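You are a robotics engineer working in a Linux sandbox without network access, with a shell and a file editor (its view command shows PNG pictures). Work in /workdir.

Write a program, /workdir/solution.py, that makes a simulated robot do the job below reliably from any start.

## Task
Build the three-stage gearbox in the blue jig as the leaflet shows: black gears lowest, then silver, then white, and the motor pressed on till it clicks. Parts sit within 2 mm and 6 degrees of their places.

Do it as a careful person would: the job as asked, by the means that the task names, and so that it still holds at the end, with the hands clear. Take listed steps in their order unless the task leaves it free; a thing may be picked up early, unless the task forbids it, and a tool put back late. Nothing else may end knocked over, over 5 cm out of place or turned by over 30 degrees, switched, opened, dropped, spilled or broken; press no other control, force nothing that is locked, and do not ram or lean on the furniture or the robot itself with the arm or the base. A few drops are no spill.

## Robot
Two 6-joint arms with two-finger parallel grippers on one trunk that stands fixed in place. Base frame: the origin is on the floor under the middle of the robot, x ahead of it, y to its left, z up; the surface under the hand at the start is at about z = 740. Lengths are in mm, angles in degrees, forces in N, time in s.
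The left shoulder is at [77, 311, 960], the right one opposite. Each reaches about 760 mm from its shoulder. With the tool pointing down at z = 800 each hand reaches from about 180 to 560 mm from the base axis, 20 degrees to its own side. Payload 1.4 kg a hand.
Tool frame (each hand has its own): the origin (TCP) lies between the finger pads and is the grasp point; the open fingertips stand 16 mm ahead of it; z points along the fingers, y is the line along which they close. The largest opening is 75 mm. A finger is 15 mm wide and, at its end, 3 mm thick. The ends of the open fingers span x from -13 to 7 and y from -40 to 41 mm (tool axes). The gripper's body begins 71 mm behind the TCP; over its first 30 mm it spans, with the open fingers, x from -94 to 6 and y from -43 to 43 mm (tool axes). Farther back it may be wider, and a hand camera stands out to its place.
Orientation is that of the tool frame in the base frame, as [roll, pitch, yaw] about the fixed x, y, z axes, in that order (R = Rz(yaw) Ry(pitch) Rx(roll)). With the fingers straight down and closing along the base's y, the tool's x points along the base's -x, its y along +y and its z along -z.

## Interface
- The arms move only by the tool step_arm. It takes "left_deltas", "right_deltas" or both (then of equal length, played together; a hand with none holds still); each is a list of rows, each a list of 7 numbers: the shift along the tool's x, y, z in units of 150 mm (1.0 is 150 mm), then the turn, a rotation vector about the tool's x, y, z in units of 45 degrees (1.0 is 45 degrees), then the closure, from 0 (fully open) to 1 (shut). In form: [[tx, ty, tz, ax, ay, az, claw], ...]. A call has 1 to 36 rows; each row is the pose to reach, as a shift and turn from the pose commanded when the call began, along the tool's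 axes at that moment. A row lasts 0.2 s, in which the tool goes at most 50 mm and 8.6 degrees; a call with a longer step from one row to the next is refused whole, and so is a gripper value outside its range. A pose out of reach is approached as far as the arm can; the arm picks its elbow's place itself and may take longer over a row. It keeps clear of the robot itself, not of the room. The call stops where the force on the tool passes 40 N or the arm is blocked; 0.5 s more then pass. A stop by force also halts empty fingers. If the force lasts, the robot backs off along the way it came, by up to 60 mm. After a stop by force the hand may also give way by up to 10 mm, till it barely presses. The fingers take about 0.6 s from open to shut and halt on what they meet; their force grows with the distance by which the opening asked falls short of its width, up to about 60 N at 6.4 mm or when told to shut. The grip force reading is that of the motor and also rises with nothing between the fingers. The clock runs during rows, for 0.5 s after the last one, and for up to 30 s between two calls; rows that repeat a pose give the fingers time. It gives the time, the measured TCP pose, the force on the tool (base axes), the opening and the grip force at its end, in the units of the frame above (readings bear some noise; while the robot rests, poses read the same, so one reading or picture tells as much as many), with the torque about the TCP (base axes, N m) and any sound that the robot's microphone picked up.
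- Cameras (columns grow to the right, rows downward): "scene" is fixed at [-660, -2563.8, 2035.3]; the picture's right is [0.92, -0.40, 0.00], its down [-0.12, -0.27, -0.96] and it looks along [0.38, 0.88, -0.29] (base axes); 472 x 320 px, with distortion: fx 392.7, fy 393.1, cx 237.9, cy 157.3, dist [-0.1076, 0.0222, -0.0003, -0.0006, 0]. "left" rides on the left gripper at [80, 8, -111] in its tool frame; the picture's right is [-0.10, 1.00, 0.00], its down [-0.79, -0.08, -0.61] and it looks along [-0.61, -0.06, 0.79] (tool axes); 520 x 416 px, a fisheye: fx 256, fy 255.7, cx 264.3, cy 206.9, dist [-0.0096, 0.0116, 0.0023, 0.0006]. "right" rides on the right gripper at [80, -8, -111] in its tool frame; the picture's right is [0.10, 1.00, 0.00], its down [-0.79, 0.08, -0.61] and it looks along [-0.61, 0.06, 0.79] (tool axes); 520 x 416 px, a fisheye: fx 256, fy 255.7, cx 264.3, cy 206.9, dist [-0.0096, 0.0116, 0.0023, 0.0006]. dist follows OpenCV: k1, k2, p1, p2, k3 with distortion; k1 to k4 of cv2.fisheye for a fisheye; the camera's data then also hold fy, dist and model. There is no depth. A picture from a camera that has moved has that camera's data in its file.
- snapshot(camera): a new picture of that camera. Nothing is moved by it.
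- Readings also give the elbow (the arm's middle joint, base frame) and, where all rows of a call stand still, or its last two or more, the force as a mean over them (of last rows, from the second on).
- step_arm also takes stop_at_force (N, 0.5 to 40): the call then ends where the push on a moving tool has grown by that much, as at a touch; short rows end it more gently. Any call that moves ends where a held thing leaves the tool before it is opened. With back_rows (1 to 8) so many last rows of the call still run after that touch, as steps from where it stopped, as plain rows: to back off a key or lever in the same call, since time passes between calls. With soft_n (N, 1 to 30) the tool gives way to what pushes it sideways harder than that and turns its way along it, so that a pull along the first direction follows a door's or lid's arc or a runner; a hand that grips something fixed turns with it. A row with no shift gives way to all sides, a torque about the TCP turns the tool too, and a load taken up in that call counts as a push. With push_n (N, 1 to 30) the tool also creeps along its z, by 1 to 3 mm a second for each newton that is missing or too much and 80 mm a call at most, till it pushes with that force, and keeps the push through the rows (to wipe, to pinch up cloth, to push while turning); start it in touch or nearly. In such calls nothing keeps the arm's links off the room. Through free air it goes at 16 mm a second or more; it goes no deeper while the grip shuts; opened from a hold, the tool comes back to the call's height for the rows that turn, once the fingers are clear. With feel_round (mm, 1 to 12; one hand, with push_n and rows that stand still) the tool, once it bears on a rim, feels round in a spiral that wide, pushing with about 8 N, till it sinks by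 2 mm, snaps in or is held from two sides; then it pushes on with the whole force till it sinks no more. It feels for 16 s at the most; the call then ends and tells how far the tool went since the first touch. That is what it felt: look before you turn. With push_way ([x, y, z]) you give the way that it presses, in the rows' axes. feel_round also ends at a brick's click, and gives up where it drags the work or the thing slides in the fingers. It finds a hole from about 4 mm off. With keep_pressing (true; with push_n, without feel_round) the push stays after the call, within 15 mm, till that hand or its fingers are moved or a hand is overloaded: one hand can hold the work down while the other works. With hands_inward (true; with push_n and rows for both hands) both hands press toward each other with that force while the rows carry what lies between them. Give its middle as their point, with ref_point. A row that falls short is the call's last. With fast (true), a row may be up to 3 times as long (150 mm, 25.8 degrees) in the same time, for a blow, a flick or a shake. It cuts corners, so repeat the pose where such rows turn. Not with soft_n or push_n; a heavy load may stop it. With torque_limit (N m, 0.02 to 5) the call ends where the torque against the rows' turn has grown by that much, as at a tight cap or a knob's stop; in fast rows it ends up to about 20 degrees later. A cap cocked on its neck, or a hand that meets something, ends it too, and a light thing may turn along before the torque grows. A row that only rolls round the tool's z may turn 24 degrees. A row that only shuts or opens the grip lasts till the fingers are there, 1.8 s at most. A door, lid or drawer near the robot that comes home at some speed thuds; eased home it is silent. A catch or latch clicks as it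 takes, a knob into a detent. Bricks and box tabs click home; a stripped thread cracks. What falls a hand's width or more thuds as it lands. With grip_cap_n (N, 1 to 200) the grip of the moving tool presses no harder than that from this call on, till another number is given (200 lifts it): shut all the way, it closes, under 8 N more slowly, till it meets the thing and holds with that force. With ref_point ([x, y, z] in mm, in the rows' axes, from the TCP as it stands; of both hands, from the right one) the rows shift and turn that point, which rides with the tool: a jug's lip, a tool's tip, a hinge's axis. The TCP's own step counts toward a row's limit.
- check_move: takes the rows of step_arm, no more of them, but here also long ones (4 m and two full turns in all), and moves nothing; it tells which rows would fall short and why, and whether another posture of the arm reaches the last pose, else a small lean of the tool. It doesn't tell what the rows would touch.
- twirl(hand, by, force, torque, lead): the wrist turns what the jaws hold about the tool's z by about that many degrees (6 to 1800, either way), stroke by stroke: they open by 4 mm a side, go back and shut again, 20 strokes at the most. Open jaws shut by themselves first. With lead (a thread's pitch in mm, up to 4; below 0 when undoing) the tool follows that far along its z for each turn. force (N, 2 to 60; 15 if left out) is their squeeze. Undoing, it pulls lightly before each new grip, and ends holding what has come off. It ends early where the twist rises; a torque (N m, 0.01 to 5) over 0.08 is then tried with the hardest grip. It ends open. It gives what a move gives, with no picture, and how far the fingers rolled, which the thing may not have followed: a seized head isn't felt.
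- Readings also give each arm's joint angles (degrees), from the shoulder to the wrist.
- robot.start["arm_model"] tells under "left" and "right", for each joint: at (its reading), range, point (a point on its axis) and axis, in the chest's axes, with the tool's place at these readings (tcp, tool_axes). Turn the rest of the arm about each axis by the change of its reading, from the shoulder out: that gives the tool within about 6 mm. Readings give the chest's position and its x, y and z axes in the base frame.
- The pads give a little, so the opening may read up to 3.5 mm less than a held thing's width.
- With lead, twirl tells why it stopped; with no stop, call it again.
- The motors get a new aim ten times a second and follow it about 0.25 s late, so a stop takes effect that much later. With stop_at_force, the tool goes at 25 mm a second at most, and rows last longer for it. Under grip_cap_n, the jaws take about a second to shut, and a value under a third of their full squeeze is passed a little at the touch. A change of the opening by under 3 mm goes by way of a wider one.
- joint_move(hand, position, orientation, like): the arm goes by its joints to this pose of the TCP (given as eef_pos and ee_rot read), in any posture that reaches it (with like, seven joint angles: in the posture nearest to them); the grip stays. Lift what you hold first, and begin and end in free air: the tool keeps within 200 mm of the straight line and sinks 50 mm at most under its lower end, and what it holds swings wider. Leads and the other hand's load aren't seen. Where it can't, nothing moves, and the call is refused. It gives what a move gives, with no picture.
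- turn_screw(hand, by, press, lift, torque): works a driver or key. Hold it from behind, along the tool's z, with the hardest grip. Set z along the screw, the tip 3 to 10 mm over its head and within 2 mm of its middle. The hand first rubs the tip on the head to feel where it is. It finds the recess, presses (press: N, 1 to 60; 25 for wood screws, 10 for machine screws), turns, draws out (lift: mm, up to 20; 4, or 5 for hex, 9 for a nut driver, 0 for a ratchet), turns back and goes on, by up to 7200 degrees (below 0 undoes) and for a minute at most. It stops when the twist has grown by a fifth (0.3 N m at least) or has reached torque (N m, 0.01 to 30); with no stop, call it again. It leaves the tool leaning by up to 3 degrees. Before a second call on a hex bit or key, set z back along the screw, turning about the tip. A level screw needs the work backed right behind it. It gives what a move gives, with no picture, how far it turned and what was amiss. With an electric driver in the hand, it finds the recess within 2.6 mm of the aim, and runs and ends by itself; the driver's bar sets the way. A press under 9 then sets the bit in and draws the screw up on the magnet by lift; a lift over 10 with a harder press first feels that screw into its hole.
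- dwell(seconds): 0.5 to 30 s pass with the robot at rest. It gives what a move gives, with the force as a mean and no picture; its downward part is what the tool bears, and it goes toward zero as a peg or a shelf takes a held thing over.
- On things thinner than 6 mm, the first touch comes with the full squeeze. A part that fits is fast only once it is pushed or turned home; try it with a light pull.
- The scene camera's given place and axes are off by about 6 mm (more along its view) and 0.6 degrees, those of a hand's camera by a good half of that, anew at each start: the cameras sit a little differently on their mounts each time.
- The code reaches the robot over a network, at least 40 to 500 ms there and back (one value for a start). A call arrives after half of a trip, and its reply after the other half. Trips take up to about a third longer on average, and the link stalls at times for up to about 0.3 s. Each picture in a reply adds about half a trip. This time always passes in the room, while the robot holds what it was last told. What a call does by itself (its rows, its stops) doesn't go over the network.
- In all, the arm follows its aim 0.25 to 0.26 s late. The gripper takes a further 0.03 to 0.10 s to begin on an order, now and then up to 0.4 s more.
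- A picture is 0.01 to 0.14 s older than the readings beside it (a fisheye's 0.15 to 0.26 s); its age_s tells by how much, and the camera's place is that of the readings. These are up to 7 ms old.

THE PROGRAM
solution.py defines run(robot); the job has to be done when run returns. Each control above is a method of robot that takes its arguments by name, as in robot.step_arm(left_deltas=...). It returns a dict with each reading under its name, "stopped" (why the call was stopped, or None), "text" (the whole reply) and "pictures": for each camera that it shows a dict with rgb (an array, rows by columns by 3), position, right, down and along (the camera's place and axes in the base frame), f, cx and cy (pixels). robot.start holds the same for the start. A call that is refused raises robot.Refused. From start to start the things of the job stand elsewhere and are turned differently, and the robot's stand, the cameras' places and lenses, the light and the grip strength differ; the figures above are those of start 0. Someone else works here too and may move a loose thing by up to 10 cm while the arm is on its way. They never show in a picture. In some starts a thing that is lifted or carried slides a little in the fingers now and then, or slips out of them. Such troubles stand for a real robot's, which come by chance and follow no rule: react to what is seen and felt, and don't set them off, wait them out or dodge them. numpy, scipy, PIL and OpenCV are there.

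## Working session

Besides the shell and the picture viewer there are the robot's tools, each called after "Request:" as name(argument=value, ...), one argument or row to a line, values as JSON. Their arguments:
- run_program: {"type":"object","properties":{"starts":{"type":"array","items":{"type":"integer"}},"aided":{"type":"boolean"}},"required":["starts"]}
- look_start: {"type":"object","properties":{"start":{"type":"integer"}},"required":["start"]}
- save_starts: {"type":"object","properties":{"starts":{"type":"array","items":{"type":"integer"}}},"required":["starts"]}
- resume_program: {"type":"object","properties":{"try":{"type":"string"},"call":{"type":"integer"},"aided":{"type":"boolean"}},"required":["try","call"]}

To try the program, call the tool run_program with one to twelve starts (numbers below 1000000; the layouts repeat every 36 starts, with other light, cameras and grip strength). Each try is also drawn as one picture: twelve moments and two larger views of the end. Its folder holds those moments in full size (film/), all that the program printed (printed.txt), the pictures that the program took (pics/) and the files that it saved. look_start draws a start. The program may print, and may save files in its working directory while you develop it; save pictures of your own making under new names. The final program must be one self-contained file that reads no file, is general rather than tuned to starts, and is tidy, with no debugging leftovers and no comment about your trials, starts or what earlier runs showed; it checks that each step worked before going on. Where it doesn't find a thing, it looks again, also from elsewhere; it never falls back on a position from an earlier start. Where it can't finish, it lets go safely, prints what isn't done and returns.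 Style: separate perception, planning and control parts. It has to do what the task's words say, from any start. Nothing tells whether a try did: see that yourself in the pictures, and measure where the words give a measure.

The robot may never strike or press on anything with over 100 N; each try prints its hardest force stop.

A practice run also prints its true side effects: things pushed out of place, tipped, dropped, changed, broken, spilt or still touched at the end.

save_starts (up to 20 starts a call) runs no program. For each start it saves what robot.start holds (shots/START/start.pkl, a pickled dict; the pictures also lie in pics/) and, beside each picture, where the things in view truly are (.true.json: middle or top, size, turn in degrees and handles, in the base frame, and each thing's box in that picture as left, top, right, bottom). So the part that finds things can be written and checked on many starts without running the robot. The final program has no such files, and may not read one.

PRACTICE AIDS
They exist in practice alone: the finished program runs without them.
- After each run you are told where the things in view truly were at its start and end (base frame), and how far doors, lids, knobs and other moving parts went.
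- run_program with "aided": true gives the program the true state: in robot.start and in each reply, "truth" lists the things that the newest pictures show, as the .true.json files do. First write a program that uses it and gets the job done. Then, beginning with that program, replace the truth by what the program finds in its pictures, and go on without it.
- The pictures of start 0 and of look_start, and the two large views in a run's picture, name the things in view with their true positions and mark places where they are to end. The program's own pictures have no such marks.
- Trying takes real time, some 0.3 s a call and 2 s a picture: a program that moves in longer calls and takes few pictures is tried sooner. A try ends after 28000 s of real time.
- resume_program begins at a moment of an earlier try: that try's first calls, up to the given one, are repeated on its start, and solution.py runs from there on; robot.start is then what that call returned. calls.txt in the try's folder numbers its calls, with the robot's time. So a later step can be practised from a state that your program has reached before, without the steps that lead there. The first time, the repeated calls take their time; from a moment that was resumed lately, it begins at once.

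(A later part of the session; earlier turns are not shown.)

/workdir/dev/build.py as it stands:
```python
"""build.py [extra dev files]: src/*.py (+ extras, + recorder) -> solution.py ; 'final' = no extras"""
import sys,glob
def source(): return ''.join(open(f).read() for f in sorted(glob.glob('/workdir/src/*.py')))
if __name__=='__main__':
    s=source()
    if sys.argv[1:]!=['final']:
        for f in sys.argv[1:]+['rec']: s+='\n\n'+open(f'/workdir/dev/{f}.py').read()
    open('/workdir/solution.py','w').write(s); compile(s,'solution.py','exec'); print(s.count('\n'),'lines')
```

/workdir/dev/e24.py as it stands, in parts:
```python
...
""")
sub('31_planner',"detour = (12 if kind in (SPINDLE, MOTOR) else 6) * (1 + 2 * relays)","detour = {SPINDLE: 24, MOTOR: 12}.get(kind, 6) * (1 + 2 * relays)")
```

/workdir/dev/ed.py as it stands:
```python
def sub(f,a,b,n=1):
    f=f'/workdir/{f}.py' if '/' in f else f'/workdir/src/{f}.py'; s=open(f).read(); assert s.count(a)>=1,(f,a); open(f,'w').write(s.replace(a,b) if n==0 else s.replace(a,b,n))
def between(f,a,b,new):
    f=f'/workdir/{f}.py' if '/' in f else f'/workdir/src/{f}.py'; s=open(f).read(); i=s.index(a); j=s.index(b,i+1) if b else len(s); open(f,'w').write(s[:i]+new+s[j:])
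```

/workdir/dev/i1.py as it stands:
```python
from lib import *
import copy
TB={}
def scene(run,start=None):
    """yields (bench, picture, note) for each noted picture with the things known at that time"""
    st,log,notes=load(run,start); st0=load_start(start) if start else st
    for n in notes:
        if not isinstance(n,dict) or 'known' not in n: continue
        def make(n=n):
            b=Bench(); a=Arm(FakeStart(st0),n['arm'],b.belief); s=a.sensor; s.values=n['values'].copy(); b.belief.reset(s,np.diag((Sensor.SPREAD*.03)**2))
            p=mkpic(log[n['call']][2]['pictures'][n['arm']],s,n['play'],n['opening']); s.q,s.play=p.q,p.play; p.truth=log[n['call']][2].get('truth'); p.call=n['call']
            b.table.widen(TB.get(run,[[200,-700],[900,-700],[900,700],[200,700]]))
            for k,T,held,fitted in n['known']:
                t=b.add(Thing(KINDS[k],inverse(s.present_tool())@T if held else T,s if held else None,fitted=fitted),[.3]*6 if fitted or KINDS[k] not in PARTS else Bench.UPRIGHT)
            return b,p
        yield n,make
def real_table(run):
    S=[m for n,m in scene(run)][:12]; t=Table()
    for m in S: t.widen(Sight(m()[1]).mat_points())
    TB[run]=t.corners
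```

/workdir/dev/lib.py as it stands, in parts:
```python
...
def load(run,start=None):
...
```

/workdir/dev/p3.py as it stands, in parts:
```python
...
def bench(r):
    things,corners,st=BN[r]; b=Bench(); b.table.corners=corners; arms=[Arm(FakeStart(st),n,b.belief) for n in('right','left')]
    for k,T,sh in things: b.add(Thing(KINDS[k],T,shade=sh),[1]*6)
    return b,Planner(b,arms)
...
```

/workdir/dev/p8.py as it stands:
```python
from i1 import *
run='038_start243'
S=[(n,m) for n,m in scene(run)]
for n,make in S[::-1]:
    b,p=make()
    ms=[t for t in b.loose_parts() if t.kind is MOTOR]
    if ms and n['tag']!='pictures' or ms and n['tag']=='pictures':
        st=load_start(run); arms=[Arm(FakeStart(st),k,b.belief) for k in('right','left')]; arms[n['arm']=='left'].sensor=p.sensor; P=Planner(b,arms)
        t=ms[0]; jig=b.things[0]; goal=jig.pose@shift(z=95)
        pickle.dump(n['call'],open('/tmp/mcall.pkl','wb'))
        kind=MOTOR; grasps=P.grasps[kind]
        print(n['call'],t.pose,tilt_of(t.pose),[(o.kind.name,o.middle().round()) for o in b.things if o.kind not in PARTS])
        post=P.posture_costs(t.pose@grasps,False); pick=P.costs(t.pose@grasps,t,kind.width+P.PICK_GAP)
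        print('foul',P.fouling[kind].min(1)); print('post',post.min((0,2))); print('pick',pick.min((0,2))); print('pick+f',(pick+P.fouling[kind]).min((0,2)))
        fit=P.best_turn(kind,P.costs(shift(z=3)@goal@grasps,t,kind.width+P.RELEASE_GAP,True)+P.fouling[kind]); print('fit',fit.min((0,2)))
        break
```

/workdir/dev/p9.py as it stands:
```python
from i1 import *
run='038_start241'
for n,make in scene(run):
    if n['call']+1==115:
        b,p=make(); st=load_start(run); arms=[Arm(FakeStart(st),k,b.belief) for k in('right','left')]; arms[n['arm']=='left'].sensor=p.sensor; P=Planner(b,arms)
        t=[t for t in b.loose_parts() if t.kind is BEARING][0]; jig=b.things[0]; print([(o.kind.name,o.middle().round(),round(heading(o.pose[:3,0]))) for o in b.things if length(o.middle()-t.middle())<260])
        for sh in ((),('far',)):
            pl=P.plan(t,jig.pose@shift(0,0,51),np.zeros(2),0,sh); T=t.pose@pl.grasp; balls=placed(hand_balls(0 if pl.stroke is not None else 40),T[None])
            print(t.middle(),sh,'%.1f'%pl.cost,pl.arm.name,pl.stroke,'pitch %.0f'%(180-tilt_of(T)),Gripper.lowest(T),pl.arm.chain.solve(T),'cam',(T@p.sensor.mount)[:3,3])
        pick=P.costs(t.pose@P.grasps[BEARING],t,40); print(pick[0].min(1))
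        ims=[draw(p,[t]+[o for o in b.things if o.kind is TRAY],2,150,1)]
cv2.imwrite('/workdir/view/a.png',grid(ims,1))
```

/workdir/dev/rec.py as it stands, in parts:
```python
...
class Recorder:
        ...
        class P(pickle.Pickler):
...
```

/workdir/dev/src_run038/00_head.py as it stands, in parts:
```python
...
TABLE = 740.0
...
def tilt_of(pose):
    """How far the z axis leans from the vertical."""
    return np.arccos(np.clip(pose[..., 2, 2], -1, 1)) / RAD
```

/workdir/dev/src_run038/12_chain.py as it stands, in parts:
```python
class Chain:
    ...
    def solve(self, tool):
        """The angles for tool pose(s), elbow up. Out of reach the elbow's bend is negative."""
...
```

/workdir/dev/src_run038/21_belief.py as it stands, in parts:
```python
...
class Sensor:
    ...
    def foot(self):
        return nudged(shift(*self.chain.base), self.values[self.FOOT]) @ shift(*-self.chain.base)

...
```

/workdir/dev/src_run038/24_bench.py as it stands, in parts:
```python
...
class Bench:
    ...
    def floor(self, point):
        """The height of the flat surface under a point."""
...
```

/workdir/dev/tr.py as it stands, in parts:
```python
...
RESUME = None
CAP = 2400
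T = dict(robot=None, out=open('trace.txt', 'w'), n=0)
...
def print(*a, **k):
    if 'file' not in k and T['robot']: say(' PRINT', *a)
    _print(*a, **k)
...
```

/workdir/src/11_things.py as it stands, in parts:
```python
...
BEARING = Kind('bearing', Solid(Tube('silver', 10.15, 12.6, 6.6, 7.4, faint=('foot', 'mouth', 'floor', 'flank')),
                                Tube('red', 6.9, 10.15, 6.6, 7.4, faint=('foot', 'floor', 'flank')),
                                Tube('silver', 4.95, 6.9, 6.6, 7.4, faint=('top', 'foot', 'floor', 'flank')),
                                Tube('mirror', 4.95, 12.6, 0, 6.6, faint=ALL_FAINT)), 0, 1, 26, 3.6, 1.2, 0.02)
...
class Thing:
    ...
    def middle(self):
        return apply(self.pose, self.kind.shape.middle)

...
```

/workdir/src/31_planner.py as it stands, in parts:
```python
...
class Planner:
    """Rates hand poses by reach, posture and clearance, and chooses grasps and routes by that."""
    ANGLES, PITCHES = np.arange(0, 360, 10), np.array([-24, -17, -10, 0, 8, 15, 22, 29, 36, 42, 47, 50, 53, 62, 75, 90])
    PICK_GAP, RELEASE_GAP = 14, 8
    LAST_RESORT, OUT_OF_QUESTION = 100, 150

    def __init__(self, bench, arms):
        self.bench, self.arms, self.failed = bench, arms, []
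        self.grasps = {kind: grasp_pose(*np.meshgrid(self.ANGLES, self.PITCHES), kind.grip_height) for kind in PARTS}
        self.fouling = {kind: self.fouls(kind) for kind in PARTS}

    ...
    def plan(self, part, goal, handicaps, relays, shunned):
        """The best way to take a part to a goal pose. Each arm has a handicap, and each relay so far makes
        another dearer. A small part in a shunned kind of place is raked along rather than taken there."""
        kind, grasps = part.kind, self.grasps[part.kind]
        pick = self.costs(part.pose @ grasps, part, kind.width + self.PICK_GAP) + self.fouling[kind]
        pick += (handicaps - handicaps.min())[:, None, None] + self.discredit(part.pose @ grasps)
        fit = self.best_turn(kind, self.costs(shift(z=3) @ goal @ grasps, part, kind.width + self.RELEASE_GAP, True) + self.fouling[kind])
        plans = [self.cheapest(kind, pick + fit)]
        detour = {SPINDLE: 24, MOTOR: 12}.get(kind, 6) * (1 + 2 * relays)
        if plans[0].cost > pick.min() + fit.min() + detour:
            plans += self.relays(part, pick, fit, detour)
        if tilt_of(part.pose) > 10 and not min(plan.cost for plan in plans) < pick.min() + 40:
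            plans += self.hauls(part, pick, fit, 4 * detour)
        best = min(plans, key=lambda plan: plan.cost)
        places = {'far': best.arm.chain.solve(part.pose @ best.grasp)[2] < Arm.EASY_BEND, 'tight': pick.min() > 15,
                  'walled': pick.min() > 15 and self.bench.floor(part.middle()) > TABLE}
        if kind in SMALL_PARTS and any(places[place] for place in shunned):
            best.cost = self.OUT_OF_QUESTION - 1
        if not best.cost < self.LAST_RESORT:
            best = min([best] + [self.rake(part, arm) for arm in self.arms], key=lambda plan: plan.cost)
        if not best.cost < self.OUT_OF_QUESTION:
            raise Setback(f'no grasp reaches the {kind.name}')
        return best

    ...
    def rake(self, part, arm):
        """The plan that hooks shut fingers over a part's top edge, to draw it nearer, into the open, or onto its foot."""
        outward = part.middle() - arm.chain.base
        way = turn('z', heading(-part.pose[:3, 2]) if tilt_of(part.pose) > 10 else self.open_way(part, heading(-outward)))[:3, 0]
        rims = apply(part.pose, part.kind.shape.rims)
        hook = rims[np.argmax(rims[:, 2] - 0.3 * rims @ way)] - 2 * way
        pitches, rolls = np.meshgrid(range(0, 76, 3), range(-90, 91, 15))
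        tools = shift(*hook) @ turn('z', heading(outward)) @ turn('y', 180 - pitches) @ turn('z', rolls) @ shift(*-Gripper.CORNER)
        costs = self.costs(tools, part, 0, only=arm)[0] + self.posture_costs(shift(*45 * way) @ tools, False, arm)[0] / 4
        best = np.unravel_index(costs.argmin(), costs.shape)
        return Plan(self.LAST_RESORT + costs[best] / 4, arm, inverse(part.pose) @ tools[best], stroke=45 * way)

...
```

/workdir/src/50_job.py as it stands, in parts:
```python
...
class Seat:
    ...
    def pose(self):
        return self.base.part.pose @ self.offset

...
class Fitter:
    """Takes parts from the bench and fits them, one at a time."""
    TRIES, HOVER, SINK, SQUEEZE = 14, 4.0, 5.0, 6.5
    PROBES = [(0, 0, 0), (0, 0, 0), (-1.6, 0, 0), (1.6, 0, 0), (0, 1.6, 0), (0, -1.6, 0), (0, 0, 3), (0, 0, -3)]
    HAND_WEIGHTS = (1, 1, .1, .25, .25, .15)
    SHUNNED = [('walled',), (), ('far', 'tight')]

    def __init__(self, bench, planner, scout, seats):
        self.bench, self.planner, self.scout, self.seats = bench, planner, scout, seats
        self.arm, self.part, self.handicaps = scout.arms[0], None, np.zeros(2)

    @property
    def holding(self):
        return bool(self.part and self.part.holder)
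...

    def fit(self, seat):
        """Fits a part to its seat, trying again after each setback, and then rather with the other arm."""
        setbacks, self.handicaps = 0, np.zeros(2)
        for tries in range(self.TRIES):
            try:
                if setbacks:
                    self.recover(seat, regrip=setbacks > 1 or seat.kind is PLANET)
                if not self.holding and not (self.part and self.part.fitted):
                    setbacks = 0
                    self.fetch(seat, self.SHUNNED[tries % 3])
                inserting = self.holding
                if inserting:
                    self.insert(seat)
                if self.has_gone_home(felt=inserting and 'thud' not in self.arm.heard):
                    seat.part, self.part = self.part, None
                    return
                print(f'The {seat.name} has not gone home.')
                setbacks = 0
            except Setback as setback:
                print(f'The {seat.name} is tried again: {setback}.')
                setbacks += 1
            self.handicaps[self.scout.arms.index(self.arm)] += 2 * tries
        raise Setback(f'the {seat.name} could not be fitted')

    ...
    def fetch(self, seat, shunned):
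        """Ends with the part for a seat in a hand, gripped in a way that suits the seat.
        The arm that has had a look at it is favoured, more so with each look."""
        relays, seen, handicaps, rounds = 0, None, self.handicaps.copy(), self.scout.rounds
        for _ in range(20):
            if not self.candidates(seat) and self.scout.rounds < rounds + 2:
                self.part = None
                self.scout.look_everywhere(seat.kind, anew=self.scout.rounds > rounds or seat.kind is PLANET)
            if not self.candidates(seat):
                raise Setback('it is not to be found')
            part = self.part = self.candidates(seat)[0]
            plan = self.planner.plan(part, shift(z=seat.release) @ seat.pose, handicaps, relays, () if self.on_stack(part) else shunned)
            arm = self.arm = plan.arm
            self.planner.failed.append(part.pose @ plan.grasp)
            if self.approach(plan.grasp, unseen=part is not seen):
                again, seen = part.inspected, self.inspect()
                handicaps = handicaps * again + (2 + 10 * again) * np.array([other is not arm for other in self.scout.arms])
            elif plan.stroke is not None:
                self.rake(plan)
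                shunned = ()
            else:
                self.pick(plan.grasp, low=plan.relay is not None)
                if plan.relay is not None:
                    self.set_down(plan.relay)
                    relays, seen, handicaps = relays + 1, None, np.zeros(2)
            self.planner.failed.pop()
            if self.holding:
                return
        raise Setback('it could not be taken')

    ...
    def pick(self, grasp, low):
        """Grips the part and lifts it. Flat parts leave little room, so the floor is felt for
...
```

```bash
cd /workdir/dev; grep 035_start27 /tmp/new.txt; cat > e29.py <<'E'
from ed import *
sub('31_planner',"50, 53, 62, 75, 90])","50, 53, 62, 75, 90, 105])")
sub('31_planner',"""                  'walled': pick.min() > 15 and self.bench.floor(part.middle()) > TABLE}
""","""                  'walled': pick.min() > 15 and self.bench.floor(part.middle()) > TABLE, 'flat': tilt_of(part.pose @ best.grasp) < 131}
""")
sub('31_planner',"""        \"\"\"The plan that hooks shut fingers over a part's top edge, to draw it nearer, into the open, or onto its foot.\"\"\"
""","""        \"\"\"The plan that hooks shut fingers over a part's top edge or into the bearing's bore, to draw
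        it nearer, into the open, or onto its foot.\"\"\"
""")
sub('31_planner',"rims @ way)] - 2 * way","rims @ way)] + (7 if part.kind is BEARING else -2) * way")
sub('50_job',"SHUNNED = [('walled',), (), ('far', 'tight')]","SHUNNED = [('walled', 'flat'), (), ('far', 'tight', 'flat')]")
E
python3 e29.py; python3 p9.py; cat >> p8.py <<'E'
t0=time.time(); pl=P.plan(t,goal,np.zeros(2),0,()); print('%.1f'%pl.cost,pl.arm.name,pl.stroke,pl.relay,'lean %.0f'%(180-tilt_of(t.pose@pl.grasp)),pl.arm.chain.solve(t.pose@pl.grasp),time.time()-t0)
t.place=pl.relay; pl=P.plan(t,goal,np.zeros(2),1,()); print('%.1f'%pl.cost,pl.arm.name,pl.stroke,pl.relay,'lean %.0f'%(180-tilt_of(t.pose@pl.grasp)),180-tilt_of(pl.grasp),pl.arm.chain.solve(t.pose@pl.grasp))
E
python3 p8.py; cat /tmp/n38.txt | tail -16
```

```text
035_start27 17 17 ['gear cover [217.0, 325.0, 759.0] t0: d999', 'ball bearing [229.0, -360.0, 744.0] t0: d35', 'silver planet gear [189.0, -388.0, 745.0] t0: d45'] [array([ 248., -195.])]
[('tray', array([ 588., -263.,  746.]), 90), ('planet', array([661., -99., 745.]), 0), ('planet', array([ 667., -123.,  745.]), 0), ('bearing', array([ 767., -246.,  744.]), 0)]
[ 766.97 -246.08  743.61] () 20.1 right None pitch 53 [ 764.02 -246.6   743.51] [ 3.23 85.77 13.81 27.63 -5.4  -4.08] cam [ 621.09 -280.11  760.38]
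[ 766.97 -246.08  743.61] ('far',) 101.3 right [-44.87  -3.42   0.  ] pitch 51 [ 772.59 -246.61  747.31] [  4.27  91.41 -23.21  37.59  -0.07  -0.06] cam [ 627.74 -265.89  769.25]
[     inf      inf      inf      inf      inf      inf      inf      inf      inf      inf    98.41    12.48     9.78  2419.64 17772.85 50179.71 91057.51]
1298 [[  0.     0.17   0.98 486.81]
 [  1.     0.    -0.   347.31]
 [ -0.     0.98  -0.17 771.28]
 [  0.     0.     0.     1.  ]] 100.0 [('jig', array([376.,  51., 767.])), ('kit plate', array([373., 307., 757.])), ('tray', array([ 410., -138.,  746.])), ('leaflet', array([676.,  47., 876.]))]
foul [0. 0. 0. 0. 0. 0. 0. 0. 0. 0. 0. 0. 0. 0. 0. 0. 0.]
post [ inf  inf  inf  inf  inf  inf  inf  inf  inf  inf  inf  inf  inf  inf  inf  inf 0.01]
pick [ inf  inf  inf  inf  inf  inf  inf  inf  inf  inf  inf  inf  inf  inf  inf  inf 0.01]
pick+f [ inf  inf  inf  inf  inf  inf  inf  inf  inf  inf  inf  inf  inf  inf  inf  inf 0.01]
fit [ 3.93  2.58  2.27  3.85  0.04  0.21  1.19  2.98  5.58  8.7  12.56 15.45 18.77 31.31 56.43   inf   inf]
88.0 left None [[  1.    -0.    -0.   540.  ]
 [ -0.    -0.17  -0.98 437.96]
 [ -0.     0.98  -0.17 771.28]
 [  0.     0.     0.     1.  ]] lean 5 [ 5.54 58.05 49.8  67.17  0.48  5.52] 1.2699353694915771
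37.1 left None None lean 38 61.999999999999986 [ -4.96  66.31  50.51  67.05 -37.83  83.71]
035_start27 17 17 ['gear cover [217.0, 325.0, 759.0] t0: d999', 'ball bearing [229.0, -360.0, 744.0] t0: d35', 'silver planet gear [189.0, -388.0, 745.0] t0: d45'] [array([ 248., -195.])]
035_start28 16 18 [] [array([ 561., -135.])]
035_start30 16 18 [] [array([ 309., -346.])]
035_start29 16 18 [] [array([ 709., -477.])]
035_start31 16 18 [] [array([ 370., -298.])]
035_start32 16 18 [] [array([ 449., -347.])]
035_start33 16 17 ['black planet gear [231.0, -352.0, 745.0] t0: d152'] [array([ 314., -173.])]
035_start34 16 18 [] [array([ 408., -276.])]
035_start35 16 17 ['silver planet gear [223.0, -377.0, 745.0] t0: d81'] [array([ 228., -144.])]
038_start221 18 18 [] [array([ 489., -431.])]
038_start225 17 18 [] [array([ 354., -354.])]
038_start226 18 18 [] [array([ 295., -478.])]
038_start227 17 18 [] [array([ 324., -399.])]
038_start230 17 18 [] [array([ 276., -355.])]
038_start231 17 18 [] [array([372., -18.])]
038_start233 18 18 [] [array([ 361., -423.])]
```

```bash
cd /workdir/dev; grep "035_start3[35]" /tmp/new.txt; tail -5 /tmp/n38.txt; cat > e30.py <<'E'
from ed import *
sub('50_job',"""    TRIES, HOVER, SINK, SQUEEZE = 14, 4.0, 5.0, 6.5
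""","""    TRIES, PATIENCE = 14, 2700
    HOVER, SINK, SQUEEZE = 4.0, 5.0, 6.5
""")
sub('50_job',"""    def fit(self, seat):
""","""    def attempts(self, count):
        \"\"\"Numbers up to so many attempts, while the robot's clock has not run past all patience.\"\"\"
        return itertools.takewhile(lambda _: self.arm.reply['clock'] < self.PATIENCE, range(count))

    def fit(self, seat):
""")
sub('50_job',"for tries in range(self.TRIES):","for tries in self.attempts(self.TRIES):")
sub('50_job',"        for _ in range(20):\n            if not self.candidates","        for _ in self.attempts(20):\n            if not self.candidates")
E
python3 e30.py; sed -i 's/^CAP = 2400/CAP = 3300/' tr.py; python3 lint.py | grep -v unused; grep -n "look_everywhere" -A2 tr.py; python3 - <<'E'
from lib import *
st,log,notes=load('038_start251'); print(st['clock'],[ (l[0],l[2].get('clock')) for l in log[:8]], [ (l[0],l[2].get('clock')) for l in log[-3:]])
E
time python3 i4.py 038_start2{26,27,30,31,35,47,51} 034_start{148,150,151,152,153}
```

```text
035_start33 16 17 ['black planet gear [231.0, -352.0, 745.0] t0: d152'] [array([ 314., -173.])]
035_start35 16 17 ['silver planet gear [223.0, -377.0, 745.0] t0: d81'] [array([ 228., -144.])]
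038_start235 17 18 [] [array([ 266., -335.])]
038_start241 18 18 [] [array([ 397., -264.])]
038_start243 18 18 [] [array([ 249., -198.])]
038_start247 18 18 [] [array([ 365., -300.])]
038_start251 17 18 [] [array([ 221., -143.])]
once: []
attrs: {'Refused', 'stop'}
long: []
84:@hook(Scout, 'look_everywhere')
85-def _(f, s, *r): say(' SURVEY'); f(s, *r)
86-@hook(Fitter, 'fit')
0.0 [('step_arm', 5.8), ('step_arm', 8.7), ('dwell', 10.1), ('snapshot', None), ('step_arm', 14.0), ('dwell', 15.5), ('snapshot', None), ('step_arm', 19.2)] [('step_arm', 1513.9), ('step_arm', 1517.3), ('step_arm', 1524.0)]
038_start226 303 carrier t31/31 d2
038_start227 
038_start230 595 motor t0/0 d5
038_start231 627 motor t1/0 d5
038_start247 76 cover t15/15 d3; 739 motor t22/22 d3
038_start235 694 motor t22/22 d0
038_start251 
034_start148 297 black ring t2/0 d6; 503 carrier t1/0 d5; 683 motor t1/0 d6
034_start151 171 spindle t0/0 d7; 235 spindle t69/69 d7; 418 carrier t1/0 d6; 627 carrier t0/0 d5
034_start153 78 cover t0/0 d6; 431 silver ring NONE d7 t176; 484 silver ring NONE d7 t176; 517 silver ring t4/0 d100; 560 silver ring NONE d116 t0; 602 silver ring NONE d116 t0; 623 silver ring t1/0 d128; 664 silver ring t5/0 d102; 705 silver ring t0/0 d137; 752 silver ring t3/0 d101; 774 silver ring t0/0 d123; 808 silver ring NONE d117 t0multiprocessing.pool.RemoteTraceback: 
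"""
Traceback (most recent call last):
  File "/workdir/dev/i4.py", line 7, in go
    for n,make in scene(run):
                  ~~~~~^^^^^
  File "/workdir/dev/i1.py", line 6, in scene
    st,log,notes=load(run,start); st0=load_start(start) if start else st
                 ~~~~^^^^^^^^^^^
  File "/workdir/dev/lib.py", line 9, in load
    st,log,notes=pickle.load(open(f'/workdir/runs/{run}/rec.pkl','rb'))
                             ~~~~^^^^^^^^^^^^^^^^^^^^^^^^^^^^^^^^^^^^^
FileNotFoundError: [Errno 2] No such file or directory: '/workdir/runs/034_start150/rec.pkl'
"""

The above exception was the direct cause of the following exception:

Traceback (most recent call last):
  File "/workdir/dev/i4.py", line 23, in <module>
    with Pool(2) as P: P.map(go,sys.argv[1:],1)
                       ~~~~~^^^^^^^^^^^^^^^^^^^
FileNotFoundError: [Errno 2] No such file or directory: '/workdir/runs/034_start150/rec.pkl'

real	1m4.592s
user	1m49.274s
sys	0m0.666s
```

```bash
cd /workdir/dev; sed -i "s/def _(f, s, \*r): say(' SURVEY'); f(s, \*r)/def _(f, s, *r, **k): say(' SURVEY', k); f(s, *r, **k)/" tr.py; sed -n 80,130p tr.py; grep -n "attempts\|PATIENCE\|seems_wrong\|glimpse\b\|'flat'" ../src/*.py; python3 lint.py | grep -v unused; cd ..; python3 dev/build.py tr
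```

```text
_print = print
def print(*a, **k):
    if 'file' not in k and T['robot']: say(' PRINT', *a)
    _print(*a, **k)
@hook(Scout, 'look_everywhere')
def _(f, s, *r, **k): say(' SURVEY', k); f(s, *r, **k)
@hook(Fitter, 'fit')
def _(f, s, seat):
    n = s.seats.index(seat); T['fitter'], T['seat'] = s, None
    r = T['robot']; r.checkpoint(n, s); say('== STEP', n, seat.name, 'clock %.0f cpu %.0f' % (s.scout.arms[0].reply['clock'], time.process_time()), [k.name for k in PARTS if s.bench.lacks(k)])
    return f(s, seat)
@hook(Bench, '__init__')
def _(f, b): f(b); T['bench'] = b
@hook(Scout, 'explore')
def _(f, s):
    j = f(s); say('jig', pose_of(j.pose)); return j
_plain = run
def run(robot):
    T['robot'] = robot
    if not RESUME: return _plain(robot)
    s = robot.restore(*RESUME); T['bench'] = s.bench; s.build(); s.withdraw()
../src/25_search.py:17:    glimpse: float = 0.0
../src/25_search.py:29:        return 4 * max(self.gain, self.glimpse) if may_topple else self.gain
../src/31_planner.py:91:                  'walled': pick.min() > 15 and self.bench.floor(part.middle()) > TABLE, 'flat': tilt_of(part.pose @ best.grasp) < 131}
../src/50_job.py:34:    def seems_wrong(self, part):
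../src/50_job.py:168:    TRIES, PATIENCE = 14, 2700
../src/50_job.py:172:    SHUNNED = [('walled', 'flat'), (), ('far', 'tight', 'flat')]
../src/50_job.py:193:    def attempts(self, count):
../src/50_job.py:194:        """Numbers up to so many attempts, while the robot's clock has not run past all patience."""
../src/50_job.py:195:        return itertools.takewhile(lambda _: self.arm.reply['clock'] < self.PATIENCE, range(count))
../src/50_job.py:200:        for tries in self.attempts(self.TRIES):
../src/50_job.py:254:            not self.on_stack(part), seat.seems_wrong(part), part.shade * bool(seat.colour) - 0.25 * (part is self.part)))
../src/50_job.py:260:        for _ in self.attempts(20):
once: []
attrs: {'stop', 'Refused'}
long: []
2720 lines
```

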